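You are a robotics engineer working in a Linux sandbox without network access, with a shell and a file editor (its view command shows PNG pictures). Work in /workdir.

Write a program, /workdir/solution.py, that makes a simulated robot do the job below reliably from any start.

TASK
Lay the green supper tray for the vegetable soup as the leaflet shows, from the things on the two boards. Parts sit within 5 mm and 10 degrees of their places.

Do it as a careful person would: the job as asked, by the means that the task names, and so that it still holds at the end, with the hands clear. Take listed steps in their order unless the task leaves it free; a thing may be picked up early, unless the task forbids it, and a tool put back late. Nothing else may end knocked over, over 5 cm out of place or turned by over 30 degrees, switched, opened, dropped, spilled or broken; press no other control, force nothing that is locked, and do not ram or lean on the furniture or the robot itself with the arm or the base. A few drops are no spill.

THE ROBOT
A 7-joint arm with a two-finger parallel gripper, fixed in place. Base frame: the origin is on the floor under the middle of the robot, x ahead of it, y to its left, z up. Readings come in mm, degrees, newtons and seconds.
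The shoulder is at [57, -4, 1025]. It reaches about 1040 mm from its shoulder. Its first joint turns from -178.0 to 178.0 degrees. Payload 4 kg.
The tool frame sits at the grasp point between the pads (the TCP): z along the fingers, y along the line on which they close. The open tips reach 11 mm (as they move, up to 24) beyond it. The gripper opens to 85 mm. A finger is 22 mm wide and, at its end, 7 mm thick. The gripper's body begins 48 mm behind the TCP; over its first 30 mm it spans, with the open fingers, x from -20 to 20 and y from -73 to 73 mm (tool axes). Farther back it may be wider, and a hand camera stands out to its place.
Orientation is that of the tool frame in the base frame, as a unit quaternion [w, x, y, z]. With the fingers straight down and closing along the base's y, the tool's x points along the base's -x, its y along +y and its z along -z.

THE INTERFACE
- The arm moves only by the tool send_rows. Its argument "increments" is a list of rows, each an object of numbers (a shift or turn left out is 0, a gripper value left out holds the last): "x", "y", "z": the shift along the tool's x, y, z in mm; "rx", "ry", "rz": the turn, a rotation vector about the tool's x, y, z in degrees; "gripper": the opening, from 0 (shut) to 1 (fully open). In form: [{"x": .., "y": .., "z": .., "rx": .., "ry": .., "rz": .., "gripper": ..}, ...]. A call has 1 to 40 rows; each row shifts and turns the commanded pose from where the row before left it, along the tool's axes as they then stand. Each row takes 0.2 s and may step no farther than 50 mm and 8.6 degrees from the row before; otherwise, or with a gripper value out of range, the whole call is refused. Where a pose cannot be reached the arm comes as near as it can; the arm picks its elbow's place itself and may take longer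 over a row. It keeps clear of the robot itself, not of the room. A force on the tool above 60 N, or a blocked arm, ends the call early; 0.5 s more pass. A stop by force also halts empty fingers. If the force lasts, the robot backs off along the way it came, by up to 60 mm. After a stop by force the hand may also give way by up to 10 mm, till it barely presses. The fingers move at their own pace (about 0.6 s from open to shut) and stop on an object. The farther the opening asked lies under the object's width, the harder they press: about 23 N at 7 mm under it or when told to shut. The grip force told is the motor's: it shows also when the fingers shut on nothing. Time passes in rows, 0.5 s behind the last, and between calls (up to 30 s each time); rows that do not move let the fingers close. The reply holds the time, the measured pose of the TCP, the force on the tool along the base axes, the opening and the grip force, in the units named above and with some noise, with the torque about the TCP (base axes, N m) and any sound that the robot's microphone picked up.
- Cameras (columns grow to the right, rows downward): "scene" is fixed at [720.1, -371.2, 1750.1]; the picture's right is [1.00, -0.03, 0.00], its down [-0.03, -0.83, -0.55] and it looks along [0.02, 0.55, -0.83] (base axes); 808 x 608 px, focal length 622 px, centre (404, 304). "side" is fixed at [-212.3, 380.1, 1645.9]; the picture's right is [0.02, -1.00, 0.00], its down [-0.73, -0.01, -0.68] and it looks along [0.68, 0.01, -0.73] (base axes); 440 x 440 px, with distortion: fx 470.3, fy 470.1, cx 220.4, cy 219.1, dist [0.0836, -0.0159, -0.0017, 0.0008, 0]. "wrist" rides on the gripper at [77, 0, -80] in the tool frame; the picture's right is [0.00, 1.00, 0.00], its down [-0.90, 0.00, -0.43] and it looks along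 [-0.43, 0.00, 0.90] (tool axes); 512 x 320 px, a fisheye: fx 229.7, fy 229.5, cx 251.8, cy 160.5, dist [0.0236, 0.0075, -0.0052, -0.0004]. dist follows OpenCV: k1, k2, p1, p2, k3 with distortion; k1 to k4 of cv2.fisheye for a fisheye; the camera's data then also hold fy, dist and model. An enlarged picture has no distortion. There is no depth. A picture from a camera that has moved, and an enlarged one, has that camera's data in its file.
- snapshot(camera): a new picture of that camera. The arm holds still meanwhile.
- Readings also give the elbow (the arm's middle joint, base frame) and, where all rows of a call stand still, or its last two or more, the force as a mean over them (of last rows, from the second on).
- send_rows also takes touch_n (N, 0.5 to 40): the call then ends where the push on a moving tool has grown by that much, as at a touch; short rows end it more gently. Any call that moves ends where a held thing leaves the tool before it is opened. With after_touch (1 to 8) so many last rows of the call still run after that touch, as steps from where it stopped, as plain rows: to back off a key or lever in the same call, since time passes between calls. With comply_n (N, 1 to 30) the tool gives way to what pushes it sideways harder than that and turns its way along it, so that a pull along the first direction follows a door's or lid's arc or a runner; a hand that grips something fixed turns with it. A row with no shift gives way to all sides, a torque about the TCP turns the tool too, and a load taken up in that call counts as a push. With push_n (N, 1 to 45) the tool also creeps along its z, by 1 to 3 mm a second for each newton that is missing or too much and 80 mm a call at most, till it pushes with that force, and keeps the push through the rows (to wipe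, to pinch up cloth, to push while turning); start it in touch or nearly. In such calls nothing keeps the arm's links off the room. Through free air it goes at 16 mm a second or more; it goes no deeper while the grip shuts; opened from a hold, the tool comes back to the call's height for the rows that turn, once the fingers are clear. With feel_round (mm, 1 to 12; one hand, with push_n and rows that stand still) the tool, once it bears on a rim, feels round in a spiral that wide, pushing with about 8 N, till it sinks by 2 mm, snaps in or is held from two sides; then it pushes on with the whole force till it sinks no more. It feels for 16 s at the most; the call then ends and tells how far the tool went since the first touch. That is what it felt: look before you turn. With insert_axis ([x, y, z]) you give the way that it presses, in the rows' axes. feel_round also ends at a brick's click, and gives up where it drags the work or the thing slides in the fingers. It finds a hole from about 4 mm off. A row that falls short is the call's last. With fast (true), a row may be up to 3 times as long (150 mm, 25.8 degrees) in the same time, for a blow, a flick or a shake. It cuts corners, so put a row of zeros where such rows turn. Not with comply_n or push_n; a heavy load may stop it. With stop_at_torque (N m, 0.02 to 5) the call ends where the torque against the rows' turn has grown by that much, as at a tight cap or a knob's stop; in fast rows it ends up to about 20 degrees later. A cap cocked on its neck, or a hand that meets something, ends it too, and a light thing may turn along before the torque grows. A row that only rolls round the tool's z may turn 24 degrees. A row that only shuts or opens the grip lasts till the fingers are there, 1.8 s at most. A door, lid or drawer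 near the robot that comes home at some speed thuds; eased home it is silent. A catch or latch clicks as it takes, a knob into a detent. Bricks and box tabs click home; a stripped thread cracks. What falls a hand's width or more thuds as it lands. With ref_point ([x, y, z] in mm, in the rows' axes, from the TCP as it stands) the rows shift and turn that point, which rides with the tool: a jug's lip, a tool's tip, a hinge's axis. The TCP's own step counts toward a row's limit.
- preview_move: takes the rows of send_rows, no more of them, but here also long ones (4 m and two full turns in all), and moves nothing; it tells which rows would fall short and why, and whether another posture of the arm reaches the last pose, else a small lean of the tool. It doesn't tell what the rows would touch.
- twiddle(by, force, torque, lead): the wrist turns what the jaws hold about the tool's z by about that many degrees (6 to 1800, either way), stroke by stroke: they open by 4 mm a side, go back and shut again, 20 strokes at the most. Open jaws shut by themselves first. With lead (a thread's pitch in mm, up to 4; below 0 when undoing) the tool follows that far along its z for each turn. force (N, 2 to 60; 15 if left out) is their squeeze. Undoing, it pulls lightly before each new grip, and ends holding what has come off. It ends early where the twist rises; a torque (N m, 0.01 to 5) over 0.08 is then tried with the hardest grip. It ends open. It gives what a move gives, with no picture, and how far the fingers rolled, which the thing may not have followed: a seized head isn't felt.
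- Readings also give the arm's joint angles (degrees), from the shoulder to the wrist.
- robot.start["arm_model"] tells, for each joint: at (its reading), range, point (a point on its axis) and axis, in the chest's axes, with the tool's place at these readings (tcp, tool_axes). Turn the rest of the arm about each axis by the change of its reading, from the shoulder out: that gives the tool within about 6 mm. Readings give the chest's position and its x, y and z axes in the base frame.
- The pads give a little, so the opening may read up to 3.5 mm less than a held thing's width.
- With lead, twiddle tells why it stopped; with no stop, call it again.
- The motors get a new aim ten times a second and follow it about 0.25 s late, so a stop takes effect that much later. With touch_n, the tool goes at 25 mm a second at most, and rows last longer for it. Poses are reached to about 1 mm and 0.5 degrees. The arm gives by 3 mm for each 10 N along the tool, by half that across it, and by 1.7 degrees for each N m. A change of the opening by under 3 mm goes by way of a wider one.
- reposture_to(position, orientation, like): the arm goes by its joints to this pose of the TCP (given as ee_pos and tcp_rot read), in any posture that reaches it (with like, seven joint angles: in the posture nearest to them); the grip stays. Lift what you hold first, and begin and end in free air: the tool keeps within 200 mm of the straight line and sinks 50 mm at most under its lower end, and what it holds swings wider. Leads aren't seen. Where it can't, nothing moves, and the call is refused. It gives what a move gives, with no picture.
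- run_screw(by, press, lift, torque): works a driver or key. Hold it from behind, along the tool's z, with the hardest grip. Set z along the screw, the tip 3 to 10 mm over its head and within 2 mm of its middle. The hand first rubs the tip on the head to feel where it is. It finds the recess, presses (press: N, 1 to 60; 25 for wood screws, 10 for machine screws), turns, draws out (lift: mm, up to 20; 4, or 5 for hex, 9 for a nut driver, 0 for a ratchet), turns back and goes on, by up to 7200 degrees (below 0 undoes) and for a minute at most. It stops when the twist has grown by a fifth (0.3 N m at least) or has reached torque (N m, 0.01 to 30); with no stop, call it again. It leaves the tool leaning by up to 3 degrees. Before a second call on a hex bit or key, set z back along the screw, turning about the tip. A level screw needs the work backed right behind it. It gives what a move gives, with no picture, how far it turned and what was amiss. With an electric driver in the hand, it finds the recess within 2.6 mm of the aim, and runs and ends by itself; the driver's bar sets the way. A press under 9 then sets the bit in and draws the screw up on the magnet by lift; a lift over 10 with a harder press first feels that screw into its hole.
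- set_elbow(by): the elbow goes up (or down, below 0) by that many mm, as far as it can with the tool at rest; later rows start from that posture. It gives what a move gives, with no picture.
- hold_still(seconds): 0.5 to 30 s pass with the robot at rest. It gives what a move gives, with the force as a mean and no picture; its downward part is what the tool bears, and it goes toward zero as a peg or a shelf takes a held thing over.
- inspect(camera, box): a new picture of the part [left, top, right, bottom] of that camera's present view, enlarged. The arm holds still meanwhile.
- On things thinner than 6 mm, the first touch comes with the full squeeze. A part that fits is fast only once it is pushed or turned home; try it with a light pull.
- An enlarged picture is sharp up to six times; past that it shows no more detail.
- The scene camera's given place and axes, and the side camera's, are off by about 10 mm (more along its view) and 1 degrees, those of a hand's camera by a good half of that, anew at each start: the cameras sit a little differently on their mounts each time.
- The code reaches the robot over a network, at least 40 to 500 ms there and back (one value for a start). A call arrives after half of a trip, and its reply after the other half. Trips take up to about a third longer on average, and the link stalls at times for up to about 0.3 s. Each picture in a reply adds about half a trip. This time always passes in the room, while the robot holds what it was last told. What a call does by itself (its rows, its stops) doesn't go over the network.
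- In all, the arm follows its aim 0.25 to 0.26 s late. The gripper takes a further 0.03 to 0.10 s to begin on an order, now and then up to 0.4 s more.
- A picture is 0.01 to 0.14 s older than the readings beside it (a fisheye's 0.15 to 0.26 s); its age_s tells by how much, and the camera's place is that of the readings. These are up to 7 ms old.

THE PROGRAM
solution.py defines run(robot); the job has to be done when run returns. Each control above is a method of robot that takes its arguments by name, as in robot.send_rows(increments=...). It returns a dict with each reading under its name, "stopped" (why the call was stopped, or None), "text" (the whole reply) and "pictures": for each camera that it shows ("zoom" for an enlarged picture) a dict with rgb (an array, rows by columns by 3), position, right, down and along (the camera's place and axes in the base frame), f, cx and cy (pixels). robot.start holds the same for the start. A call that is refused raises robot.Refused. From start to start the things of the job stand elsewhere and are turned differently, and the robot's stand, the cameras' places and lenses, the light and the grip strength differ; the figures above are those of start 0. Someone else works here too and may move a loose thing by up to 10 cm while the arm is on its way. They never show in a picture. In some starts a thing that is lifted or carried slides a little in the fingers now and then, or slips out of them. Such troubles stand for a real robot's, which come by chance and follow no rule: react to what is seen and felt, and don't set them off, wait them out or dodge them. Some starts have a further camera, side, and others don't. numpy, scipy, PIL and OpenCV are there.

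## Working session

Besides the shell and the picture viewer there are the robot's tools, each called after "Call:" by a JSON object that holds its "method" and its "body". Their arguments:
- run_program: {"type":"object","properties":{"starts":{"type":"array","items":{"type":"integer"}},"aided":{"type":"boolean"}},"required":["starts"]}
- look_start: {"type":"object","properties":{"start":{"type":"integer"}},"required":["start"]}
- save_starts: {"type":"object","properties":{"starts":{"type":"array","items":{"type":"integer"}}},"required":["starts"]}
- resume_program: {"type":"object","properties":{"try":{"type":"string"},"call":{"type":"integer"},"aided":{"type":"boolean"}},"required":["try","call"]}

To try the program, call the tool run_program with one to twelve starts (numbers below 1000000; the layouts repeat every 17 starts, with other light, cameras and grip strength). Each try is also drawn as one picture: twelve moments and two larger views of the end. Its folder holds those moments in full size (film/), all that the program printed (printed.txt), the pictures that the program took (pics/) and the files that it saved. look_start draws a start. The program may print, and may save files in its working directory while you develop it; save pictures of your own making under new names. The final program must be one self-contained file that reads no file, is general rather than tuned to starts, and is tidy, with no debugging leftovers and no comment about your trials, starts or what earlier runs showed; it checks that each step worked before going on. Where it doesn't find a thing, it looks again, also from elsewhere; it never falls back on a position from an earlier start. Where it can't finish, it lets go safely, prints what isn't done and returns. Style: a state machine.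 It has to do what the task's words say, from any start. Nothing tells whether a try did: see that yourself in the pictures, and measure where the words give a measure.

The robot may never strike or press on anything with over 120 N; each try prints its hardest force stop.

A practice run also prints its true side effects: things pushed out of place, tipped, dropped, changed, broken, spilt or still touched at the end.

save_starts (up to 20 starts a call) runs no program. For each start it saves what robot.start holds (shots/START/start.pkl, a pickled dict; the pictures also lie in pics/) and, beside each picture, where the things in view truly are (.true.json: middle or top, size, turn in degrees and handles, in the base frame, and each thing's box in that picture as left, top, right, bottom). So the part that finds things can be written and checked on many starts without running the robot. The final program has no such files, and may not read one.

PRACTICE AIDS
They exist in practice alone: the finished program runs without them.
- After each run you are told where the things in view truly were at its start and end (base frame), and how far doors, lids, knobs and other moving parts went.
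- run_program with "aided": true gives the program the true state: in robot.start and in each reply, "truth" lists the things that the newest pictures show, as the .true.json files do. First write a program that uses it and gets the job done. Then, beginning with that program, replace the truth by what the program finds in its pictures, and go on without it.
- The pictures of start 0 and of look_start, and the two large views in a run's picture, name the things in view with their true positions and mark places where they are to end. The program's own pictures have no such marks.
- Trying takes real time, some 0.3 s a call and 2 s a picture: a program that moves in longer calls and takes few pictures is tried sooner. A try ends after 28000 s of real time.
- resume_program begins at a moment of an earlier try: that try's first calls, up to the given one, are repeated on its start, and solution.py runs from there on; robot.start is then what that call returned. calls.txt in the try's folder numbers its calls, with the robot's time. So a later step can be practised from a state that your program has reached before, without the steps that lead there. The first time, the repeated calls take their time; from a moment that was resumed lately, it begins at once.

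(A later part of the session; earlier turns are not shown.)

```bash
cd /workdir; cat src/h_job.py
```

```text
# ---------------------------------------------------------------- the job

MAX_SETBACKS = 7                   # for each part, and for the survey
AIM, TOLERANCE = 2.8, 4.4          # how well a part is to be laid; how far off it may stay at last
AIM_ANGLE, TOLERANCE_ANGLE = 5, 8.5


class Job:
    """The state machine: each state is a method that returns the next one."""

    def __init__(self, robot):
        self.robot, self.arm, self.world = robot, Arm(robot), World(TABLE_HEIGHT)
        self.watcher = Watcher(robot, self.arm, self.world)
        self.todo = list(LEAFLET)
        self.setbacks, self.layings = Counter(), Counter()
        self.part = self.plan = None
        self.pictures = []       # of the part as it stands
        self.source = None       # the tool's pose when it took the part
        self.held = None         # the part's pose in the tool's frame, while it is in the hand
        self.way_out = []        # poses that take the fingers clear of the part
        self.trail = []          # spots where a dropped part may lie
        self.base_in_doubt = False
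        self.reviews = 0

    def run(self):
        state = self.survey
        while state:
            try:
                state = state()
            except (Setback, self.robot.Refused) as trouble:
                name = self.part.name if self.part else 'survey'
                print(f'{name}: {trouble}')
                self.setbacks[name] += 1
                if state in (self.give_up, self.withdraw):
                    state = self.withdraw if state == self.give_up else self.report
                else:
                    state = self.recover if self.setbacks[name] < MAX_SETBACKS else self.give_up

    # ------------------------------------------------------------ states

    def survey(self):
        self.watcher.survey(stagger=(0, 60, -60)[self.setbacks['survey'] % 3])
        return self.next_step

    def next_step(self):
        if not self.todo:
            return self.review
        self.part = self.world.parts[self.todo[0]]
        return self.look

    def look(self):
        """Finds the part as it now stands; it is either laid, or to be picked."""
        part, watcher = self.part, self.watcher
        watcher.tidy_arm(part.middle)
        self.arm.open_to(FULL_OPENING)
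        self.pictures = watcher.views(part.middle, 240)
        if self.trail or not watcher.confirm(part, self.pictures):
            near = [part.middle + offset for offset in circle(180, 0, count=4)]
            if not watcher.find(part, self.trail + [part.middle] + near):
                raise Setback('it is not to be seen')
            self.trail, self.pictures = [], []
        else:
            watcher.refresh(self.pictures, but=part)
        if self.base_in_doubt:
            return self.look_at_base
        if self.is_laid(part):
            self.todo.remove(part.name)
            return self.next_step
        if self.layings[part.name] >= MAX_SETBACKS:
            return self.give_up
        return self.choose_grasp

    def look_at_base(self):
        """Finds anew what the part is to stand on; if that has left its own place, it is laid first."""
        world, watcher, base = self.world, self.watcher, self.world.base_of(self.part)
        self.base_in_doubt = False
        self.setbacks[self.part.name] += 1
        if not watcher.confirm(base, watcher.all_round(base.middle, 300)) and base is not world.tray:
            watcher.find(base, [base.middle])
        if base is not world.tray and not self.is_laid(base) and not world.load_of(base):
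            self.todo.insert(0, base.name)
        return self.next_step if self.setbacks[self.part.name] < MAX_SETBACKS else self.give_up

    def choose_grasp(self):
        plans = plans_for(self.world, self.part)
        for plan in plans[2 * (self.setbacks[self.part.name] // 2):][:12]:
            pick = self.part.pose @ plan.grasp.tool
            place = self.world.place_of(self.part) @ plan.twist @ plan.grasp.tool
            if plan.score > -15 and self.arm.can_follow([shift(z=70) @ pick, pick, shift(z=70) @ pick,
                                                         shift(z=70) @ place, place]):
                self.plan = plan
                return self.reach
        raise Setback('the hand cannot get at it')

    def reach(self):
        """Over the part, a second look, and down round it."""
        arm, part, grasp = self.arm, self.part, self.plan.grasp
        arm.open_to(grasp.opening)
        self.watcher.go(self.way_from(part.pose @ grasp.tool)[-1])
        picture = self.watcher.picture(part.middle, part.shape.radius + 45)
        match = self.watcher.refit(part, [picture])
        if not match.good or match.thing.has_left(part.pose):
            raise Setback('it is no longer where it was')
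        part.pose = refine(match.thing, self.pictures + [picture], self.world.others(part), part.sliding).pose
        pick = part.pose @ grasp.tool
        backed, hover = self.way_from(pick)
        arm.settle(hover)
        self.way_out = [hover]
        if not arm.feel(backed, 5, 4):
            raise Setback('the fingers met something on the way down')
        self.way_out = [backed, hover]
        arm.settle(backed)
        if not arm.feel(pick, 3, 4) and distance(arm.tool, pick) > 2.5:
            raise Setback('the fingers met something beside it')
        return self.grip

    def grip(self):
        arm, part, grasp = self.arm, self.part, self.plan.grasp
        self.source = arm.tool.copy()
        arm.open_to(grasp.width - 4.5 if part.shape is TOAST else 0)
        if not self.holds() or arm.gap > grasp.width + 5:
            raise Setback(f'the fingers closed to {arm.gap:.0f} mm, not {grasp.width:.0f}')
        x, _, z = (inverse(arm.tool) @ part.pose @ grasp.tool)[:3, 3]
        self.held = shift(x, 0, z) @ inverse(grasp.tool) @ grasp.tilt
        self.trail = [part.middle]
        self.way_out = [shift(z=28) @ arm.aim]
        arm.move(*self.way_out, speed=80)
        self.watch_hand()
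        return self.carry

    def carry(self):
        """To above the place, where it looks at the part in the hand and at what it is to stand on."""
        arm = self.arm
        self.way_out = []
        for _ in range(3):
            over = self.over(self.seat())
            self.carry_to(over)
            arm.settle(over)
            if not self.base_stands(self.watch_hand()):
                self.base_in_doubt = True
                return self.put_back
            if distance(self.over(self.seat()), over) < 12:
                return self.set_down
        raise Setback('it keeps shifting')

    def set_down(self):
        arm, part = self.arm, self.part
        # After a setback it tries a little to one side, a new one each time.
        misses = self.setbacks[part.name, 'rim']
        seat = shift(*apply(turn(z=137 * misses), (1.3 * (misses > 1), 0, 0))) @ self.seat()
        self.way_out = [self.over(seat)]
        arm.settle(self.over(seat))
        for _ in range(3):    # a touch high up may be no more than rubbing on a socket's wall
            before = arm.tool[2, 3]
            untouched = arm.feel(shift(z=4) @ seat, 3, 3) and arm.feel(shift(z=-8) @ seat, 1, 2.5)
            self.check_hold()
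            if untouched or arm.tool[2, 3] < seat[2, 3] + 4 or arm.tool[2, 3] > before - 1:
                break
        if untouched:
            raise Setback('nothing bears it at its place')
        if arm.tool[2, 3] - seat[2, 3] > 13:    # less than that is a slide in the fingers
            self.watch_hand()
            if arm.tool[2, 3] - self.seat()[2, 3] > 10:
                self.setbacks[part.name, 'rim'] += 1
                raise Setback('it stops short of its place')
        return self.release

    def release(self):
        part, twist = self.part, self.plan.twist
        self.let_go(self.world.place_of(part) @ twist)
        if part.lean < 45:
            part.pose = self.world.place_of(part)
            self.layings[part.name] += 1
        return self.look

    def review(self):
        """A last look at the whole tray; what is no longer in its place is laid again."""
        world, watcher = self.world, self.watcher
        self.part, self.reviews = world.tray, self.reviews + 1
        pictures = watcher.all_round(world.tray.middle, 300)
        watcher.confirm(world.tray, pictures)
        unseen = [name for name in LEAFLET if not watcher.confirm(world.parts[name], pictures)
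                  and not watcher.settle(world.parts[name])]
        self.todo = [name for name in LEAFLET
                     if name in unseen or not self.lies_within(world.parts[name], TOLERANCE, TOLERANCE_ANGLE)]
        if self.todo and self.reviews < 3 and not any(world.load_of(world.parts[name]) for name in self.todo):
            return self.next_step
        return self.withdraw

    def recover(self):
        """Back to free air, and on from where things now stand."""
        arm = self.arm
        if self.part is None:
            return self.survey
        if self.part is self.world.tray:
            return self.review
        if self.held is not None and self.holds():
            arm.move(*self.way_out or [shift(z=20) @ arm.aim], speed=80)
            return self.put_back if self.setbacks[self.part.name] % 3 == 0 else self.carry
        if self.held is not None:
            self.trail = list(np.linspace(apply(arm.tool @ self.held, self.part.shape.middle), self.trail[0], 3))
            self.held, self.way_out = None, [shift(z=40) @ arm.aim]
        elif self.way_out:
            arm.open_to(self.plan.grasp.opening)
        self.leave()
        return self.look

    def put_back(self):
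        """Returns the part to where it was taken from, to start afresh."""
        arm, grasp = self.arm, self.plan.grasp
        self.carry_to(shift(z=35) @ self.source)
        self.way_out = [arm.aim]
        arm.feel(shift(z=-3) @ self.source, 1.5, 2.5)
        self.check_hold()
        self.let_go(self.source @ inverse(grasp.tool))
        self.part.pose = self.source @ inverse(grasp.tool)
        return self.look

    def give_up(self):
        if self.held is not None and self.holds():
            self.arm.move(shift(z=20) @ self.arm.aim, speed=80)
            self.put_back()
        return self.withdraw

    def withdraw(self):
        """Takes the hand clear of everything."""
        arm = self.arm
        if self.held is not None and self.holds():
            arm.feel(shift(z=self.world.table - arm.aim[2, 3]) @ arm.aim, 2, 2.5)
        if self.held is not None or self.way_out:
            arm.open_to(self.plan.grasp.opening)
        self.leave()
        arm.move(shift(z=max(0, self.world.table + 230 - arm.aim[2, 3])) @ arm.aim)
        return self.report

    def report(self):
        print('Not done: ' + ', '.join(self.todo) + '.' if self.todo else 'The tray is laid.')

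    # ------------------------------------------------------------ what the states share

    def lies_within(self, part, length, angle):
        off, turned = self.world.misplacement(part)
        return off <= length and turned <= angle

    def is_laid(self, part):
        """The more often a part has been laid, the less closely it has to lie."""
        patience = min(max(self.layings[part.name] - 1, 0) / 2, 1)
        return self.lies_within(part, AIM + patience * (TOLERANCE - AIM),
                                AIM_ANGLE + patience * (TOLERANCE_ANGLE - AIM_ANGLE))

    def base_stands(self, picture):
        """Whether what the held part is to stand on is still there, for all that can be seen past the part."""
        base = self.world.base_of(self.part)
        others = self.world.others(base)
        match = judge(base, [picture], others)
        if match.sight > 0.2 and match.edges > 0.4:
            return True
        match = track(base, [self.watcher.picture(base.middle, 1000)], others, base.sliding)
        if match.good and match.edges > 0.6 and base.shape is not TRAY and not match.thing.has_left(base.pose):
            self.world.put(base, match.thing.pose)
        return match.sight < 0.12 or match.edges > 0.4 and not match.thing.has_left(base.pose)

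    def way_from(self, tool):
        """Out of a grasp along the pads, then up till the hand is above the part."""
        backed = backed_off(tool)
        lowest = apply(backed, hand_shape(round(self.arm.gap)).corners)[:, 2].min()
        top = apply(self.part.pose, self.part.shape.corners)[:, 2].max()
        return [backed, shift(z=max(8, top + 14 - lowest)) @ backed]

    def leave(self):
        way, self.way_out = self.way_out, []
        if way and not self.arm.move(*way, speed=70):
            raise Setback('the hand cannot back off')

    def holds(self):
        return self.arm.squeeze > 2.5 and self.arm.gap > max(1.5, self.plan.grasp.width - 7)

    def check_hold(self):
        if not self.holds():
            raise Setback('it slipped out of the fingers')

    def carry_to(self, goal):
        arm = self.arm
        legs = Relief(self.world, without=self.part).carrying_route(
            arm.aim, goal, hand_shape(round(arm.gap)).points, apply(self.held, self.part.shape.points))
        try:
            arm.travel(legs, speed=120)
        finally:
            self.check_hold()

    def watch_hand(self):
        """Measures how the part now lies between the pads."""
        arm, part = self.arm, self.part
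        self.check_hold()
        part.pose = arm.tool @ self.held
        picture = self.watcher.picture(part.middle, part.shape.radius + 25)
        pads = arm.tool @ shift(z=fingertip(arm.gap) - 8)
        pads = pads @ turn(y=np.degrees(np.arctan2(-pads[2, 0], -pads[2, 2])))
        pinched = self.plan.grasp.width < 5
        spread = np.array([1, 0.4, 7, 1.5 if pinched else 0.5, 1.5 if part.shape is TOAST else 4, 1.5 if pinched else 0.7])
        for widening in (1, (5, 2, 2, 3, 5, 3)):
            match = track(part, [picture], self.world.others(part), spread * widening, pads)
            if match.good and match.edges > 0.5:
                part.pose = match.thing.pose
                self.held = inverse(arm.tool) @ part.pose
                return picture
        raise Setback('it is not to be seen in the hand')

    def drop(self, goal):
        """How far the hand has to follow a part that it holds tilted, as that settles about its lowest point."""
        corners, tilt = self.part.shape.corners, self.plan.grasp.tilt
        lowest = corners[apply(tilt, corners)[:, 2].argmin()]
        return goal[:3, :3] @ (apply(tilt, lowest) - lowest)

    def seat(self):
        """The tool's pose at which the held part touches down on its place."""
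        goal = self.world.place_of(self.part) @ self.plan.twist
        return shift(*-self.drop(goal)) @ goal @ self.plan.grasp.tilt @ inverse(self.held)

    def over(self, seat):
        base = self.world.base_of(self.part)
        return shift(z=base.shape.height + 16 - LEAFLET[self.part.name][1][2, 3]) @ seat

    def let_go(self, goal):
        arm, opening, drop = self.arm, release_opening(self.plan.grasp), self.drop(goal)
        self.held, self.trail = None, []
        if np.linalg.norm(drop) > 1:
            arm.open_to(opening - 5)
            arm.send([shift(*drop * share) @ arm.aim for share in np.arange(1, 9) / 8],
                     np.linspace(opening - 5, opening + 3, 8))
        else:
            arm.open_to(opening)
        self.part.pose = goal
        self.way_out = self.way_from(arm.aim)
        self.leave()


def run(robot):
    Job(robot).run()
```

```bash
cd /workdir; cat src/a_head.py src/b_shapes.py src/c_arm.py
```

```text
"""Lays the green supper tray as the leaflet "Soup place setting" shows.

Every thing is a known shape whose pose is fitted to pictures of the hand camera.
A state machine (class Job) takes the leaflet's steps in order; for each part it
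looks, plans a grasp, picks, carries, looks again, sets down and checks the result.
Lengths are in mm, angles in degrees, poses are 4 x 4 matrices in the base frame.
"""
from collections import Counter
from dataclasses import dataclass, field, replace
from functools import cached_property, lru_cache
from itertools import compress, product

import cv2
import numpy as np
from scipy.optimize import least_squares
from scipy.spatial import ConvexHull
from scipy.spatial.transform import Rotation

UP = np.array([0.0, 0.0, 1.0])


# ---------------------------------------------------------------- poses

def shift(x=0.0, y=0.0, z=0.0):
    pose = np.eye(4)
    pose[:3, 3] = x, y, z
    return pose


def turn(x=0.0, y=0.0, z=0.0):
    """The pose of a rotation vector."""
    pose = np.eye(4)
    pose[:3, :3] = Rotation.from_rotvec([x, y, z], degrees=True).as_matrix()
    return pose


def inverse(pose):
    return np.linalg.inv(pose)


def apply(pose, points):
    return np.asarray(points, float) @ pose[:3, :3].T + pose[:3, 3]


def unit(vectors):
    vectors = np.asarray(vectors, float)
    return vectors / np.maximum(np.linalg.norm(vectors, axis=-1, keepdims=True), 1e-9)


def wrap(angle, period=360.0):
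    return (angle + period / 2) % period - period / 2


def bearing(vector):
    return float(np.degrees(np.arctan2(vector[1], vector[0])))


def yaw(pose):
    return bearing(pose[:3, 0])


def angle_between(a, b):
    return float(np.degrees(np.arccos(np.clip(unit(a) @ unit(b), -1, 1))))


def rotation_vector(pose):
    return Rotation.from_matrix(pose[:3, :3]).as_rotvec(degrees=True)


def swing(a, b):
    """The shortest turn that takes direction a to direction b."""
    return turn(*(unit(np.cross(a, b)) * angle_between(a, b)))


def distance(a, b):
    return float(np.linalg.norm(a[:3, 3] - b[:3, 3]))


def grid(*axes):
    return np.stack(np.meshgrid(*axes, indexing='ij'), -1).reshape(-1, len(axes)).astype(float)


def downward(heading, pitch=0.0, roll=0.0):
    """Fingers down with the camera towards heading; pitch points them towards the camera's side."""
    return turn(z=heading) @ turn(x=180) @ turn(y=pitch) @ turn(x=roll)


# ---------------------------------------------------------------- shapes

class Solid:
    """A convex body: its corners, bounding planes, edges and the colour that it shows."""

    def __init__(self, corners, colour=None, top_colour=None):
        hull = ConvexHull(corners)
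        self.colour, self.top_colour = colour, top_colour or colour
        self.corners = hull.points[hull.vertices]
        self.planes = np.unique(hull.equations.round(4), axis=0)
        self.triangles = hull.points[hull.simplices]
        self.normals = hull.equations[:, :3]
        edges = [(*np.delete(hull.simplices[face], k), face, other)
                 for face, others in enumerate(hull.neighbors) for k, other in enumerate(others)
                 if face < other and self.normals[face] @ self.normals[other] < 0.99999]
        edges = np.array(edges)
        self.edges = hull.points[edges[:, :2]]
        self.edge_normals = self.normals[edges[:, 2:]]
        self.creased = np.einsum('ij,ij->i', *self.edge_normals.transpose(1, 0, 2)) < 0.85

    def holds(self, point, grown):
        return (self.planes[:, :3] @ point + self.planes[:, 3]).max() < grown

    def span(self, origins, directions, grown=0.0):
        """Where lines enter and leave the body; they miss it where the entry lies past the exit."""
        slope = directions @ self.planes[:, :3].T
        slope = np.where(np.abs(slope) < 1e-7, 1e-7, slope)
        at = (grown - origins @ self.planes[:, :3].T - self.planes[:, 3]) / slope
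        return np.where(slope < 0, at, -np.inf).max(-1), np.where(slope > 0, at, np.inf).min(-1)

    def seen_edges(self, eye):
        """The edges that make its outline from there, and its creases on that side."""
        facing = np.einsum('eij,ej->ei', self.edge_normals, eye - self.edges[:, 0]) > 0
        return self.edges[(facing[:, 0] != facing[:, 1]) | (facing[:, 0] & self.creased)]

    def surface(self, spacing):
        """Points spread evenly over the faces, with their normals."""
        a, b, c = self.triangles.transpose(1, 0, 2)
        areas = np.cumsum(np.linalg.norm(np.cross(b - a, c - a), axis=1) / 2)
        k = np.arange(max(8, int(areas[-1] / spacing ** 2))) + 0.5
        face = np.searchsorted(areas, k / len(k) * areas[-1])
        s, t = np.sqrt(k * 0.7549 % 1)[:, None], (k * 0.5698 % 1)[:, None]
        return a[face] * (1 - s) + s * (b[face] * (1 - t) + c[face] * t), self.normals[face]


def box(xs, ys, zs):
    return [(x, y, z) for x in xs for y in ys for z in zs]


def circle(radius, z, x=0.0, count=40):
    a = np.arange(count) * 2 * np.pi / count
    return np.column_stack([x + radius * np.cos(a), radius * np.sin(a), np.full(count, float(z))])


def revolve(profile, count=32):
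    return np.vstack([circle(radius, z, count=count) for radius, z in profile])


def rounded(length, width, radius, z):
    """The outline of a rectangle with round corners."""
    a = np.radians([quarter * 90 + step for quarter in range(4) for step in range(0, 91, 15)])
    sx, sy = np.repeat([1, -1, -1, 1], 7), np.repeat([1, 1, -1, -1], 7)
    return np.column_stack([sx * (length / 2 - radius) + radius * np.cos(a),
                            sy * (width / 2 - radius) + radius * np.sin(a), np.full(28, float(z))])


def mirrored(half):
    """A closed outline from its half at y >= 0."""
    half = np.array(half, float)
    return np.vstack([half, (half * [1, -1, 1])[-2:0:-1]])


# How things may rest besides upright, as rotation vectors; from each a grasp leads to an earlier one.
FALLEN = {'pot': [(0, 90, 0)], 'cruet': [(0, 90, 0)], 'toast': [(0, 87.5, 0), (90, 0, 0)],
          'rack': [(0, 90, 0), (90, 0, 0), (180, 0, 0)]}


@dataclass(eq=False)
class Shape:
    """A kind of thing; its origin is the middle of its foot as it stands in the leaflet."""
    kind: str
    solids: list
    symmetry: float                              # the turn that leaves it the same; 0 if round
    lines: list = field(default_factory=list)    # closed lines to be seen on it, besides its edges
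    outlined: bool = True                        # whether its solids' edges are to be seen

    def __post_init__(self):
        self.corners = np.vstack([solid.corners for solid in self.solids])
        self.hull = Solid(self.corners)
        self.height = self.corners[:, 2].max()
        self.middle = np.array([0, 0, self.height / 2])
        self.radius = np.linalg.norm(self.corners - self.middle, axis=1).max()
        self.points = np.vstack([self.corners] + [solid.surface(7)[0] for solid in self.solids])
        self.twists = [turn(z=spin) for spin in range(0, 360, self.symmetry or 15)]
        self.rests = [shift()] + [self.resting(turn(*way)) for way in FALLEN.get(self.kind, [])]

    def resting(self, turned):
        """Its pose when it rests, turned so, with its middle over the origin."""
        pose = turned @ shift(*-self.middle)
        return shift(z=-apply(pose, self.corners)[:, 2].min()) @ pose


def pot_shape(colour):
    return Shape('pot', [Solid(revolve([(14.5, 0), (15.5, 1), (15.5, 50), (12.5, 58.5), (1, 61)]), colour)], 0)


def cruet_shape(oil, label, cap):
    return Shape('cruet', [Solid(revolve([(17, 0), (18, 1), (18, 33)])),
                           Solid(revolve([(18.1, 33), (18.1, 60.3)]), label),
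                           Solid(revolve([(18, 60.3), (18, 70.5), (9, 91.3)]), oil),
                           Solid(revolve([(8.8, 91.3), (8.8, 102)], 20)),
                           Solid(revolve([(10.8, 102), (10.8, 115), (9.8, 116)]), cap)], 0)


def rack_shape():
    fin = [(-6, 6), (6, 6), (-6, 23.7), (6, 23.7), (-1.7, 31), (1.7, 31)]
    fins = [Solid([(k * SLOT_PITCH + x, y, z) for x, z in fin for y in (-26.1, 26.1)], 'steel')
            for k in (-1.5, -0.5, 0.5, 1.5)]
    return Shape('rack', [Solid(box((-45, 45), (-26.8, 26.8), (0, 6)), 'steel')] + fins, 180)


def toast_shape():
    half = [(45.5, 0), (47.5, 45), (43, 51), (37, 55), (20, 57.3), (0, 58)]
    return Shape('toast', [Solid([(side * x, y, z) for x, z in half for side in (-1, 1)
                                  for y in (-5.4, 5.4)], 'toast')], 180)


def spoon_shape():
    rim = mirrored([(-63.5, 0, 28), (-61.5, 6, 26.5), (-57, 11.5, 24), (-49, 16.5, 20), (-39, 18.6, 16),
                    (-29, 17.6, 12.5), (-19, 14.6, 10), (-9, 11, 8), (1, 8.5, 7), (13, 7, 6.5), (30, 6.5, 6),
                    (48, 6.8, 5), (57, 6.6, 4), (61.5, 4.2, 3), (63.3, 0, 2.5)])
    keel = np.array([(-52, 0, 12), (-35, 0, 3), (-14, 0, 0), (1, 0, 1), (13, 0, 2), (57, 0, 0)])
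    whole = np.vstack([rim, keel])
    return Shape('spoon', [Solid(whole[(whole[:, 0] >= a) & (whole[:, 0] <= b)], 'yellow')
                           for a, b in ((-70, -9), (-9, 13), (13, 70))], 360, [rim], outlined=False)


SOCKETS = {'olive oil cruet': (-73, 19.25), 'salt pot': (-24, 16.75),
           'pepper pot': (24, 16.75), 'almond oil cruet': (73, 19.25)}   # place along the block, radius
SOCKET_FLOOR, BLOCK_TOP = 5.5, 26.0
SLOT_PITCH, SLOT_FLOOR = 25.5, 6.0
SAUCER_FLOOR = 4.5
TRAY_FLOOR, BOARD_TOP = 3.2, 9.0
TRAY_WALL = ((-8.5, -3.7, -2.2, 0.0, 0.5), (TRAY_FLOOR, 9.6, 16, 16, 0))   # height by distance from the rim

TRAY = Shape('tray', [Solid(np.vstack([rounded(306, 201, 18, 0), rounded(320, 215, 25, 14.7)]), 'green')], 180)
BOARD = Shape('board', [Solid(np.vstack([rounded(280, 215, 12, z) for z in (0, BOARD_TOP)]), 'beech')], 180)
BLOCK = Shape('block', [Solid(box((-100, 100), (-27, 27), (0, BLOCK_TOP)), 'walnut')], 180,
              [circle(radius, BLOCK_TOP, x) for x, radius in SOCKETS.values()])
SAUCER = Shape('saucer', [Solid(revolve([(31, 0), (46.7, 8), (60.9, 17.6)], 64), 'yellow')], 0)
BOWL = Shape('bowl', [Solid(revolve([(24, 0), (38, 13), (45.5, 26), (50.2, 38), (52, 54)], 56), 'yellow', 'cream')], 0,
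             [circle(49.4, 53.8, count=56)])
TOAST = toast_shape()
RIBS = Shape('ribs', [Solid(box((-31, 31), (-14.5, 14.5), (0, 14)))], 180)    # that hold a toast up on the board

# The parts, the plainest to see first.
SHAPES = {'cruet block': BLOCK, 'bowl': BOWL, 'saucer': SAUCER, 'toast rack': rack_shape(),
          'olive oil cruet': cruet_shape('olive', 'navy', 'red'),
          'almond oil cruet': cruet_shape('almond', 'purple', 'white'),
          'far toast': TOAST, 'middle toast': TOAST, 'near toast': TOAST,
          'pepper pot': pot_shape('black'), 'salt pot': pot_shape('white'), 'spoon': spoon_shape()}

# The leaflet, in the order of its steps: what each part stands on, and its pose there.
# The tray's x runs to the diner's right, its y away from the diner.
LEAFLET = {
    'cruet block': ('tray', shift(0, 66.7, TRAY_FLOOR)),
    **{name: ('cruet block', shift(SOCKETS[name][0], 0, SOCKET_FLOOR))
       for name in ('salt pot', 'pepper pot', 'olive oil cruet', 'almond oil cruet')},
    'saucer': ('tray', shift(-82.8, -31, TRAY_FLOOR)),
    'bowl': ('saucer', shift(0, 0, SAUCER_FLOOR)),
    'toast rack': ('tray', shift(97.8, -31, TRAY_FLOOR) @ turn(z=90)),
    **{name: ('toast rack', shift(k * SLOT_PITCH, 0, SLOT_FLOOR) @ turn(z=-90))
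       for name, k in (('far toast', 1), ('middle toast', 0), ('near toast', -1))},
    'spoon': ('tray', shift(13, -39, TRAY_FLOOR) @ turn(z=-90)),
}


# ---------------------------------------------------------------- the hand

CAMERA_IN_TOOL = np.array([[0, -0.9035, -0.4286, 77], [1, 0, 0, 0], [0, -0.4286, 0.9035, -80], [0, 0, 0, 1]])
FULL_OPENING, PAD_HALF_WIDTH = 85.0, 11.0


def fingertip(opening):
    """How far the tips reach beyond the TCP."""
    return float(np.sqrt(57.5 ** 2 - (opening / 2 - 5.7) ** 2) - 33)


@lru_cache(maxsize=None)
def hand_shape(opening):
    """The gripper and its cameras in the tool frame, at an opening in whole mm."""
    y, z = opening / 2, fingertip(opening)
    crank = np.interp(opening, (0, 45, 85), (57, 62, 62.5)), np.interp(opening, (0, 45, 85), (-65, -77, -89))

    def link(half_width, *joints):
        return [(x, jy + 7 * np.cos(a), jz + 7 * np.sin(a)) for x in (-half_width, half_width)
                for jy, jz in joints for a in np.arange(8) * np.pi / 4]

    finger = [box((-11, 11), (y, y + 7), (z - 37.5, z)),
              box((-7.5, 7.5), (y + 7, y + 13.5), (z - 40, z - 6.5)),
              link(13.5, (y + 7.5, z - 44), (y + 26, z - 50), crank),
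              link(13.5, (y + 7.5, z - 44), (13, -78)),
              link(19.5, (0.7 * y + 9, 0.7 * z - 54), (13, -78)),
              link(8, (31, -84), crank)]
    body = [box((-12, 12), (-16, 16), (-50,)) + box((-15, 15), (-42, 42), (-84, -103)),
            revolve([(38, -103), (38, -150), (46, -152), (46, -260)], 12),
            box((-55, -32), (-16, 16), (-121, -84)),
            box((37, 77), (-50, 50), (-169, -139)),
            apply(shift(81, 0, -101) @ turn(y=-25), box((-48, 14), (-14, 14), (-14, 14)))]
    parts = [np.array(part) * [1, side, 1] for part in finger for side in (-1, 1)] + body
    return Shape('hand', [Solid(part) for part in parts], 180)


# ---------------------------------------------------------------- the arm

SHOULDER = np.array([60.0, 0.0, 1025.0])
UPPER_ARM, FOREARM, WRIST_TO_TCP = 420.8, 314.4, 309.5
ROW_TIME, MAX_ROWS = 0.2, 40


def hand_angles(tool):
    """The hand's heading, counted on from the arm's own bearing, and its lean as a rotation vector."""
    lean = swing(-UP, tool[:3, 2])
    arm = bearing(apply(tool, (0, 0, -WRIST_TO_TCP)) - SHOULDER)
    return arm + wrap(yaw(lean.T @ tool) - arm), rotation_vector(lean), arm


def between(a, b, shares):
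    """Poses on the straight way from a to b; the hand never turns through the wrist's end stop."""
    (heading_a, lean_a, _), (heading_b, lean_b, _) = hand_angles(a), hand_angles(b)
    return [shift(*(a[:3, 3] * (1 - s) + b[:3, 3] * s)) @ turn(*(lean_a * (1 - s) + lean_b * s))
            @ downward(heading_a * (1 - s) + heading_b * s) for s in shares]


def reach_margin(tool):
    """How far a pose is from the arm's limits, in mm or degrees; below 0 it is out of reach."""
    wrist = apply(tool, (0, 0, -WRIST_TO_TCP)) - SHOULDER
    span = np.linalg.norm(wrist)
    if not 300 < span < 722:
        return min(span - 300, 722 - span)
    drop = np.degrees(np.arccos((FOREARM ** 2 + span ** 2 - UPPER_ARM ** 2) / (2 * FOREARM * span)))
    forearm = apply(turn(*(unit(np.cross(UP, wrist)) * drop)), wrist)
    heading, _, arm = hand_angles(tool)
    return min(722 - span, 2 * (110 - angle_between(forearm, tool[:3, 2])), 150 - abs(heading - arm))


def eased(leg, speed):
    """Row poses along a list of poses, that begin and end gently; speed is the top speed."""
    times = np.cumsum([0] + [max(distance(a, b) / speed, np.linalg.norm(rotation_vector(inverse(a) @ b)) / 36)
                             for a, b in zip(leg, leg[1:])])
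    if times[-1] < 1e-4:
        return []
    count = int(np.ceil(1.6 * times[-1] / ROW_TIME)) + 1
    wanted = times[-1] * (1 - np.cos(np.pi * np.arange(1, count) / count)) / 2
    marks = np.interp(wanted, times, np.arange(len(leg)))
    return [between(leg[int(mark)], leg[int(mark) + 1], [mark % 1])[0] for mark in marks] + [leg[-1]]


def rows_through(start, poses):
    rows = []
    for pose in poses:
        step = inverse(start) @ pose
        values = np.round([*step[:3, 3], *rotation_vector(step)], 4).tolist()
        rows.append(dict(zip(('x', 'y', 'z', 'rx', 'ry', 'rz'), values)))
        start = pose
    return rows


class Setback(Exception):
    """A step has not worked."""


class Arm:
    """Moves the tool to poses in the base frame and keeps the newest readings."""

    def __init__(self, robot):
        self.robot = robot
        self.read(robot.start)
        self.aim = self.tool.copy()

    def read(self, reply):
        w, x, y, z = reply['tcp_rot']
        self.tool = shift(*reply['ee_pos'])
        self.tool[:3, :3] = Rotation.from_quat([x, y, z, w]).as_matrix()
        self.gap = reply['finger_gap']
        self.squeeze = reply['grasp_force']
        self.force = np.array(reply['contact_force'])
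        self.joints = reply['joint angles']
        self.stopped = reply['stopped'] or ('the arm fell short' if 'out of reach' in reply['text'] else None)

    def send(self, poses, openings=None, **options):
        """One row to each pose. Tells whether all rows ran."""
        for first in range(0, len(poses), MAX_ROWS):
            part = poses[first:first + MAX_ROWS]
            rows = rows_through(self.aim, part)
            for row, opening in zip(rows, [] if openings is None else openings[first:]):
                row['gripper'] = float(np.clip(opening / FULL_OPENING, 0, 1))
            self.read(self.robot.send_rows(increments=rows, **options))
            self.aim = part[-1]
            if self.stopped or distance(self.aim, self.tool) > 12:
                self.aim = self.tool.copy()
                return False
        return True

    def follow(self, legs, speed):
        """Along each leg, a list of poses, and to rest."""
        return self.send([pose for leg in legs for pose in eased(leg, speed)] + [legs[-1][-1]] * 2)

    def move(self, *goals, speed=220.0):
        """Straight from goal to goal, through free air."""
        return self.follow([between(a, b, np.linspace(0, 1, 9)) for a, b in zip([self.aim, *goals], goals)], speed)

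    def travel(self, legs, speed=220.0):
        if not self.follow(legs, speed):
            raise Setback(self.stopped or 'the arm fell short')

    def settle(self, goal, within=0.5):
        """Takes out what a move has left between the measured pose and the goal."""
        for _ in range(3):
            if distance(self.tool, goal) < within and np.linalg.norm(rotation_vector(inverse(goal) @ self.tool)) < 0.5:
                break
            self.aim = self.tool.copy()
            self.travel([[self.aim, goal]], speed=80)
        self.aim = goal

    def feel(self, goal, step, force):
        """Straight to the goal in short rows. Tells whether it got there untouched."""
        count = max(1, int(np.ceil(distance(self.aim, goal) / step)))
        return self.send(between(self.aim, goal, np.arange(1, count + 1) / count), touch_n=force)

    def open_to(self, opening):
        return self.send([self.aim], [opening])

    def can_follow(self, goals):
        """Whether the arm, from its present posture, reaches all along the way through the goals."""
        poses = [self.aim]
        for goal in goals:
            count = 1 + int(abs(hand_angles(goal)[0] - hand_angles(poses[-1])[0]) // 45)
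            poses += between(poses[-1], goal, np.arange(1, count + 1) / count)
        return 'would fall short' not in self.robot.preview_move(increments=rows_through(self.aim, poses[1:]))['text']

    def reposture(self, goal):
        """Goes to a high pose by the joints, with the elbow up and the wrist unwound; else by the straight way."""
        heading, _, arm = hand_angles(goal)
        x, y, z, w = Rotation.from_matrix(goal[:3, :3]).as_quat().tolist()
        try:
            self.read(self.robot.reposture_to(position=goal[:3, 3].tolist(), orientation=[w, x, y, z],
                                              like=[arm, 25, 0, 85, 0, 55, heading - arm]))
            self.aim = self.tool.copy()
        except self.robot.Refused:
            self.move(goal)

    @property
    def askew(self):
        """Whether the elbow has drifted far to one side."""
        return abs(self.joints[2]) > 40
```

```bash
cd /workdir; cat src/d_plan.py
```

```text
# ---------------------------------------------------------------- the room

@dataclass(eq=False)
class Thing:
    name: str
    shape: Shape
    pose: np.ndarray

    @property
    def middle(self):
        return apply(self.pose, self.shape.middle)

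    @property
    def bottom(self):
        return apply(self.pose, self.shape.corners)[:, 2].min()

    @property
    def lean(self):
        return angle_between(self.pose[:3, 2], UP)

    @property
    def period(self):
        """The turn about the upright that leaves it looking the same."""
        return self.shape.symmetry if self.lean < 45 else 360

    @property
    def turns(self):
        return self.period > 0

    @property
    def sliding(self):
        """The spread of a fit in which it stays flat on its support."""
        return 5, 5, 0, 0, 0, 5 * self.turns

    def has_left(self, pose):
        """Whether it is farther from a pose than fitting it or setting it down accounts for."""
        turned = abs(wrap(yaw(self.pose) - yaw(pose))) * self.turns
        return np.linalg.norm(self.middle - apply(pose, self.shape.middle)) > 5 or turned > 5


def outside_rounded(points, length, width, radius):
    """How far points lie outside a rectangle with round corners."""
    q = np.abs(points[..., :2]) - [length / 2 - radius, width / 2 - radius]
    return np.linalg.norm(np.maximum(q, 0), axis=-1) + np.minimum(q.max(-1), 0) - radius


def vacant(spots, things, room):
    """Which spots have that much room beside the things."""
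    free = np.ones(len(spots), bool)
    for thing in things:
        entry, leaving = thing.shape.hull.span(apply(inverse(thing.pose), spots), thing.pose[2, :3], room)
        free &= entry > leaving
    return free


class World:
    """What is known of the table: its height, the tray, the boards and the parts."""

    def __init__(self, table):
        self.table = table
        self.tray = None
        self.boards = []
        self.ribs = []
        self.parts = {}

    @property
    def supports(self):
        return self.boards + [self.tray] * bool(self.tray)

    def others(self, thing):
        return [part for part in self.parts.values() if part is not thing]

    def floor(self, points):
        """The height of the table, board or tray under each point."""
        points = np.asarray(points, float)
        height = np.zeros(points.shape[:-1])
        for board in self.boards:
            height[outside_rounded(apply(inverse(board.pose), points), 280, 215, 12) < 0] = BOARD_TOP
        if self.tray:
            rim = outside_rounded(apply(inverse(self.tray.pose), points), 320, 215, 25)
            height = np.maximum(height, np.interp(rim, *TRAY_WALL))
        return self.table + height

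    def base_of(self, part):
        base = LEAFLET[part.name][0]
        return self.tray if base == 'tray' else self.parts[base]

    def place_of(self, part):
        """Where the leaflet wants a part, given where its base now stands."""
        base, on_base = self.base_of(part), LEAFLET[part.name][1]
        if base is self.tray:
            return base.pose @ on_base
        wanted = self.place_of(base)
        place = base.pose @ turn(z=180 * (base.turns and base.pose[:3, 0] @ wanted[:3, 0] < 0)) @ on_base
        # A part with play on its base makes up for half of what that is off.
        off = np.clip((inverse(place) @ wanted @ on_base)[:2, 3], -4, 4)
        return place @ shift(*off * {'bowl': (0.5, 0.5), 'toast': (0.5, 0)}.get(part.shape.kind, 0))

    def load_of(self, thing):
        """The parts that rest on or in a thing, in the leaflet's order."""
        return [part for part in map(self.parts.get, LEAFLET)
                if part and 2 < part.bottom - thing.bottom < thing.shape.height + 3
                and not vacant(part.middle[None], [thing], 0)[0]]

    def put(self, thing, pose):
        """Takes a new pose for a thing; if it has really moved, its load has gone with it."""
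        if distance(pose, thing.pose) > 4:
            for part in self.load_of(thing):
                part.pose = pose @ inverse(thing.pose) @ part.pose
        thing.pose = pose

    def misplacement(self, part):
        """How far a part, or any place on it, is from where it should be, and by what angle."""
        error = inverse(self.place_of(part)) @ part.pose
        if part.turns:
            error = error @ turn(z=wrap(yaw(error), part.period) - yaw(error))
        spots = np.array([part.shape.middle] + [pose[:3, 3] for base, pose in LEAFLET.values() if base == part.name])
        if not part.shape.symmetry:
            spots = spots * UP
        angle = np.linalg.norm(rotation_vector(error)) if part.shape.symmetry else angle_between(error[:3, 2], UP)
        return float(np.linalg.norm(apply(error, spots) - spots, axis=1).max()), float(angle)


class Relief:
    """A height map of the parts, grown by several margins, for keeping the hand clear of them."""
    CELL, STRIDE, MARGINS = 2.0, 10.0, (0, 2, 4, 8, 14)
    WORK_MARGIN, CLUTTER_HEIGHT = 45.0, 110.0

    def __init__(self, world, without=None):
        self.world = world
        work = np.vstack([SHOULDER + circle(300, 0), *(part.middle + circle(60, 0) for part in world.parts.values()),
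                          *(apply(thing.pose, thing.shape.corners) for thing in world.supports)])
        self.origin = work[:, :2].min(0) - 100
        heights = np.zeros(self.cells(work.max(0) + 100), np.float32)
        for thing in world.others(without) + world.ribs:
            for solid in thing.shape.solids:
                self.draw(heights, thing.pose, solid)
        # Other tableware may stand anywhere but between the robot and the tray, the boards and the parts.
        free = np.zeros(heights.shape, np.uint8)
        cv2.fillConvexPoly(free, cv2.convexHull(self.cells(work)[:, ::-1].astype(np.int32)), 1)
        heights[cv2.dilate(free, self.disc(self.WORK_MARGIN)) == 0] = world.table + self.CLUTTER_HEIGHT
        self.maps = [cv2.dilate(heights, self.disc(margin)) + margin for margin in self.MARGINS]
        floor = world.floor(self.spots(0, heights.shape)).astype(np.float32)
        self.roof = np.maximum(self.maps[-1], cv2.dilate(floor, self.disc(self.MARGINS[-1])) + self.MARGINS[-1])

    def disc(self, radius):
        return cv2.getStructuringElement(cv2.MORPH_ELLIPSE, (2 * int(radius / self.CELL) + 1,) * 2)

    def cells(self, points):
        return np.round((points[..., :2] - self.origin) / self.CELL).astype(int)

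    def spots(self, first, last):
        """The middles of a block of cells."""
        cells = np.stack(np.indices(np.subtract(last, first)), -1) + first
        return np.pad(cells * self.CELL + self.origin, ((0, 0), (0, 0), (0, 1)))

    def draw(self, heights, pose, solid):
        corners = self.cells(apply(pose, solid.corners))
        first, last = corners.min(0), corners.max(0) + 1
        low, high = solid.span(apply(inverse(pose), self.spots(first, last)), pose[2, :3])
        block = heights[first[0]:last[0], first[1]:last[1]]
        np.maximum(block, np.where(low < high, high, 0), out=block)

    def above(self, points, heights):
        """How high each point is above one of the maps."""
        cells = np.clip(self.cells(points), 0, np.array(heights.shape) - 1)
        return points[..., 2] - heights[cells[..., 0], cells[..., 1]]

    def clearance(self, points):
        """The widest margin that the points keep, or how deep they lie in something as a negative."""
        points = points[points[:, 2] < self.world.table + 140]
        if not len(points):
            return self.MARGINS[-1]
        depth = min(self.above(points, self.maps[0]).min(), (points[:, 2] - self.world.floor(points)).min())
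        if depth < 0:
            return depth
        return max(margin for margin, heights in zip(self.MARGINS, self.maps) if self.above(points, heights).min() >= 0)

    def raised(self, poses, points, steepness):
        """The poses, each as low as the points that ride on the tool allow, with no sudden climb."""
        riding = points @ poses[:, :3, :3].transpose(0, 2, 1) + poses[:, None, :3, 3]
        least = poses[:, 2, 3] + 6 - self.above(riding, self.roof).min(1)
        least[[0, -1]] = np.maximum(least[[0, -1]], poses[[0, -1], 2, 3])
        apart = np.abs(np.arange(len(poses))[:, None] - np.arange(len(poses)))
        poses = poses.copy()
        poses[:, 2, 3] = (least - steepness * self.STRIDE * np.maximum(apart - 1, 0)).max(1)
        return poses

    def strides(self, start, goal):
        count = max(distance(start, goal) / self.STRIDE, abs(hand_angles(start)[0] - hand_angles(goal)[0]) / 6, 8)
        shares = np.linspace(0, 1, int(count) + 1)
        return shares, np.array(between(start, goal, shares))

    def route(self, start, goal, hand):
        """The legs of a way for the empty hand: up, across over everything, and down."""
        poses = self.strides(start, goal)[1]
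        poses[:, 2, 3] = np.maximum(poses[:, 2, 3], self.raised(poses, hand, 0.5)[:, 2, 3])
        return [[start, poses[0]], list(poses), [poses[-1], goal]]

    def carrying_route(self, start, goal, hand, load):
        """The same with a load: low, and as little as may be over other things or near the table's edge."""
        shares, straight = self.strides(start, goal)
        middle = load.mean(0)
        line = apply(start, middle) + np.outer(shares, apply(goal, middle) - apply(start, middle))
        side = unit(np.cross(UP, line[-1] - line[0]))
        safe = ConvexHull(np.vstack([apply(thing.pose, thing.shape.corners)[:, :2] for thing in self.world.supports]))
        ways = []
        for bow, skew in [(0, 1), *product((-150, -100, -60, -30, 30, 60, 100, 150), (0.6, 1, 1.7))]:
            path = line + np.outer(bow * np.sin(np.pi * shares ** skew), side)
            poses = straight.copy()
            poses[:, :3, 3] = path - poses[:, :3, :3] @ middle
            poses = self.raised(poses, np.vstack([hand, load]), 1.5)
            riding = load @ poses[:, :3, :3].transpose(0, 2, 1) + poses[:, None, :3, 3]
            fall = riding[..., 2].min(1) - self.world.floor(path)
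            over_things = (self.above(riding, self.maps[2]) < riding[..., 2] - self.world.table).mean(1)
            outward = (path[:, :2] @ safe.equations[:, :2].T + safe.equations[:, 2]).max(1)
            risk = 25 + fall + 150 * np.sqrt(over_things) + np.maximum(outward + 70, 0) ** 2 / 40
            ways.append((risk[1:] @ (np.linalg.norm(np.diff(path, axis=0), axis=1) + 1), poses))
        ways = [poses for _, poses in sorted(ways, key=lambda way: way[0])]
        poses = next((way for way in ways if min(map(reach_margin, way[::2])) > -3), ways[0])
        return [[start, poses[0]], list(poses), [poses[-1], goal]]


# ---------------------------------------------------------------- grasps

@dataclass(eq=False)
class Grasp:
    tool: np.ndarray       # the tool's pose in the thing's frame
    width: float           # of the thing between the pads
    opening: float         # before gripping
    merit: float = 0.0
    tilt: np.ndarray = field(default_factory=shift)    # how the closing pads move the thing, in its own frame


def side_grasp(contact, heading, pitch, lowest, width, opening, merit):
    """Upright pads about a contact point, with the lowest corner of the tips at a given height."""
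    tool = shift(*contact) @ downward(heading, pitch)
    tip_height = lowest + PAD_HALF_WIDTH * abs(np.sin(np.radians(pitch)))
    beyond = (contact[2] - tip_height) / np.cos(np.radians(pitch))
    return Grasp(tool @ shift(z=beyond - fingertip(width)), width, opening, merit)


def rim_grasps(rim, depth, wall, hand, opening):
    """Pinches all round a rim (radius, height).

    wall and hand each give a lean outwards and how far inside the rim the pads' middle passes:
    wall for pads that lie flat on the wall, hand for the open fingers as they come.
    """
    def pinch(around, flip, lean, inside):
        return (turn(z=around) @ shift(rim[0], 0, rim[1]) @ turn(y=lean) @ shift(x=-inside)
                @ downward(90 + flip) @ shift(z=depth - fingertip(4)))

    return [Grasp(pinch(*way, *hand), 4, opening, (hand[0] - wall[0]) / 2,
                  pinch(*way, *hand) @ inverse(pinch(*way, *wall))) for way in product(range(0, 360, 15), (0, 180))]


def upright_grasps(shape):
    pitches, both, around, steep = range(-30, 31, 5), (0, 180), range(0, 360, 15), (-10, 0, 10, 20, 35)
    if shape.kind == 'block':
        return [side_grasp((x, 0, 19), h, p, 10.5, 54, 66, -abs(p - 10) / 10 - abs(x) / 12)
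                for x in range(-36, 37, 12) for h in both for p in pitches]
    if shape.kind == 'rack':
        return ([side_grasp((0, 0, 17), h, p, 6, 53, 68, -abs(p - 5) / 5) for h in both for p in range(-50, 51, 5)]
                + [side_grasp((k * SLOT_PITCH, 0, 22), h + 90, p, 15, 12, 19, -14 - 4 * abs(k))
                   for k in (-1.5, -0.5, 0.5, 1.5) for h in both for p in (-30, 0, 30)])
    if shape.kind == 'toast':
        return ([side_grasp((0, 0, 44), h, p, 32, 11, 21, -abs(p - 10) / 10) for h in both for p in pitches]
                + [side_grasp((0, 0, 54), h, 0, 51.7, 11, 16, -14) for h in both]
                + [side_grasp((-25 * np.sign(p) * np.cos(np.radians(h)), 0, 44), h, p, 29, 11, 21, -6)
                   for h in both for p in (-55, -45, 45, 55)])
    if shape.kind == 'pot':
        return [side_grasp((0, 0, 40), h, p, 27, 31, 45, -abs(p) / 5) for h in around for p in steep]
    if shape.kind == 'cruet':
        return [side_grasp((0, 0, 60), h, p, 48, 36, 50, -abs(p) / 5) for h in around for p in steep]
    if shape.kind == 'spoon':
        return [side_grasp((x, 0, 4), h, p, 0.8, width, width + 11, -abs(p) / 15 - x / 10)
                for x, width in ((2, 17), (10, 14.5), (18, 13.5), (26, 13)) for h in both for p in range(-40, 41, 10)]
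    if shape.kind == 'bowl':
        return rim_grasps((50.7, 54), 18, (8.7, 1), (8.7, 1), 18)
    return [grasp for lean in (50, 45, 40, 35) for grasp in rim_grasps((60.9, 17.6), 12, (58, 2.1), (lean, 5.5), 17)]


# Grasps on fallen things: the kind's rest, the contact in that rest, the width there, and the tips' heights.
FALLEN_GRASPS = {'pot': [(1, (9, 0, 15.5), 31, (4, 9))], 'cruet': [(1, (2, 0, 18), 36, (6, 12))],
                 'toast': [(1, (5, 0, 70), 11, (55,)), (2, (0, 0, 5.4), 58, (0.9, 3))],
                 'rack': [(1, (0, 0, 48), 53, (38,)), (2, (12.7, 0, 36), 31, (22,)), (3, (0, 0, 16), 53, (6,))]}


@lru_cache(maxsize=None)
def grasps_of(shape):
    """The ways to hold a kind of thing, however it rests."""
    grasps = upright_grasps(shape)
    for rest, contact, width, heights in FALLEN_GRASPS.get(shape.kind, []):
        for twist, heading, pitch, height in product(shape.twists, (0, 180), (-50, -40, -20, 0, 20, 40, 50), heights):
            grasp = side_grasp(contact, heading, pitch, height, width, width + 11, -9 - (height - heights[0]) / 2)
            grasps.append(replace(grasp, tool=twist @ inverse(shape.rests[rest]) @ grasp.tool))
    return grasps


def backed_off(tool):
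    """The pose from which the open pads slide down, in their own plane, to a grasp."""
    return shift(*22 * unit(UP - tool[:3, 1] * tool[2, 1])) @ tool


def release_opening(grasp):
    return grasp.opening if grasp.width < 5 else grasp.width + (4 if grasp.width < 12 else 7)


def workable(pose, grasps):
    """For each grasp, whether the hand would come from above, with pads that close about level or on a rim."""
    _, closing, pointing = (pose[2, :3] @ np.array([grasp.tool[:3, :3] for grasp in grasps])).T
    return (pointing < -0.55) & ((np.abs(closing) < 0.6) | (grasps[0].width < 5))


BEST_RATE = 18.0


def rate_pose(relief, pose, grasp, opening):
    """How good it is to come to and leave a grasp on a thing with that pose; -inf if it is out of reach."""
    if not workable(pose, [grasp])[0]:
        return -np.inf
    tool = pose @ grasp.tool
    backed = backed_off(tool)
    margin = min(reach_margin(tool), reach_margin(shift(z=70) @ backed))
    if margin < 0:
        return -np.inf
    points = np.vstack([hand_shape(round(size)).points for size in (opening, grasp.width)])
    clear = min(relief.clearance(apply(there, points)) for there in (tool, backed))
    heading, _, arm = hand_angles(tool)
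    return (4 * np.sqrt(clear) if clear >= 0 else 4 * clear - 10) + min(margin, 30) / 10 - abs(heading - arm) / 60


@dataclass(eq=False)
class Plan:
    grasp: Grasp
    twist: np.ndarray      # how the part is set down, in the frame of its goal
    score: float
    stage: np.ndarray      # where it is set aside; None if it goes to its place


@lru_cache(maxsize=None)
def grasps_into(shape, ranks):
    """The grasps with which a thing can be set down in one of these of its rests."""
    grasps = grasps_of(shape)
    fit = np.any([workable(shape.rests[rank] @ twist, grasps) for rank in ranks for twist in shape.twists], axis=0)
    return list(compress(grasps, fit))


def best_picks(relief, pose, grasps, count):
    """The best of the grasps on a thing with that pose, each with its score."""
    picks = []
    for grasp in sorted(compress(grasps, workable(pose, grasps)), key=lambda grasp: -grasp.merit):
        if len(picks) < count or picks[-1][1] < grasp.merit + BEST_RATE:
            picks.append((grasp, rate_pose(relief, pose, grasp, grasp.opening) + grasp.merit))
            picks = sorted(picks, key=lambda pick: -pick[1])[:count]
    return [pick for pick in picks if pick[1] > -np.inf]


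def plans_to(relief, part, picks, goal, twists, bonus=None):
    """Plans that join each pick to each twist at a goal, which is a stage if it comes with a bonus."""
    for (grasp, score), twist in product(picks, twists):
        score += rate_pose(relief, goal @ twist, grasp, release_opening(grasp)) + (bonus or 0)
        if score > -np.inf:
            swung = abs(hand_angles(goal @ twist @ grasp.tool)[0] - hand_angles(part.pose @ grasp.tool)[0])
            score -= swung / 40 + angle_between(twist[:3, 2], UP) / 5
            yield Plan(grasp, twist, score, None if bonus is None else goal)


def ranked(plans):
    return sorted(plans, key=lambda plan: -plan.score)


def plans_for(world, part):
    """Ways to take a part straight to its place, the best first."""
    relief, shape = Relief(world, without=part), part.shape
    twists = [twist @ shift(z=0.1 * abs(tilt)) @ turn(x=tilt) for twist in shape.twists
              for tilt in ((0, -4, 4) if shape is TOAST else (0,))]
    picks = best_picks(relief, part.pose, grasps_into(shape, range(1)), 60 if shape.symmetry else 14)
    return ranked(plans_to(relief, part, picks, world.place_of(part), twists))


def free_spots(world, part):
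    """On each board, a roomy spot that is near the part and well within reach, with a score for it."""
    size = max(np.abs(apply(rest, part.shape.corners)[:, :2]).max() for rest in part.shape.rests[:1 + (part.lean > 30)])
    for board in world.boards:
        spots = apply(board.pose, grid(np.linspace(-1, 1, 15) * (130 - size), np.linspace(-1, 1, 11) * (95 - size),
                                       [BOARD_TOP]))
        room = sum(vacant(spots, world.others(part) + world.ribs, size + extra) * 1.0 for extra in (15, 30, 45, 60, 75))
        effort = np.linalg.norm(spots - part.middle, axis=1) + 2 * np.abs(np.linalg.norm(spots[:, :2], axis=1) - 680)
        scores = np.where(room > 0, 2 * room - effort / 50, -np.inf)
        if scores.max() > -np.inf:
            yield spots[scores.argmax()], scores.max()


def stagings_for(world, part):
    """Ways to set a part aside on a board, upright or so that the next grasp brings it nearer to that."""
    relief, shape, plans = Relief(world, without=part), part.shape, []
    now = np.argmax([max((rest @ twist)[2, :3] @ part.pose[2, :3] for twist in shape.twists) for rest in shape.rests])
    spots = list(free_spots(world, part))
    for rank, rest in enumerate(shape.rests[:now + 1]):
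        picks = best_picks(relief, part.pose, grasps_into(shape, (rank,)), 10)
        for (spot, bonus), spin in product(spots, range(0, 360, 30) if rank or shape.symmetry else [0]):
            stage = shift(*spot) @ turn(z=spin) @ rest
            if picks and relief.clearance(apply(shift(z=1) @ stage, shape.points)) >= 8:
                onward = best_picks(relief, stage, grasps_into(shape, range(rank)), 1) if rank else [(None, 10)]
                for _, ease in onward:
                    plans += plans_to(relief, part, picks, stage, shape.twists, bonus + ease - 10 - 12 * rank)
    return ranked(plans)
```

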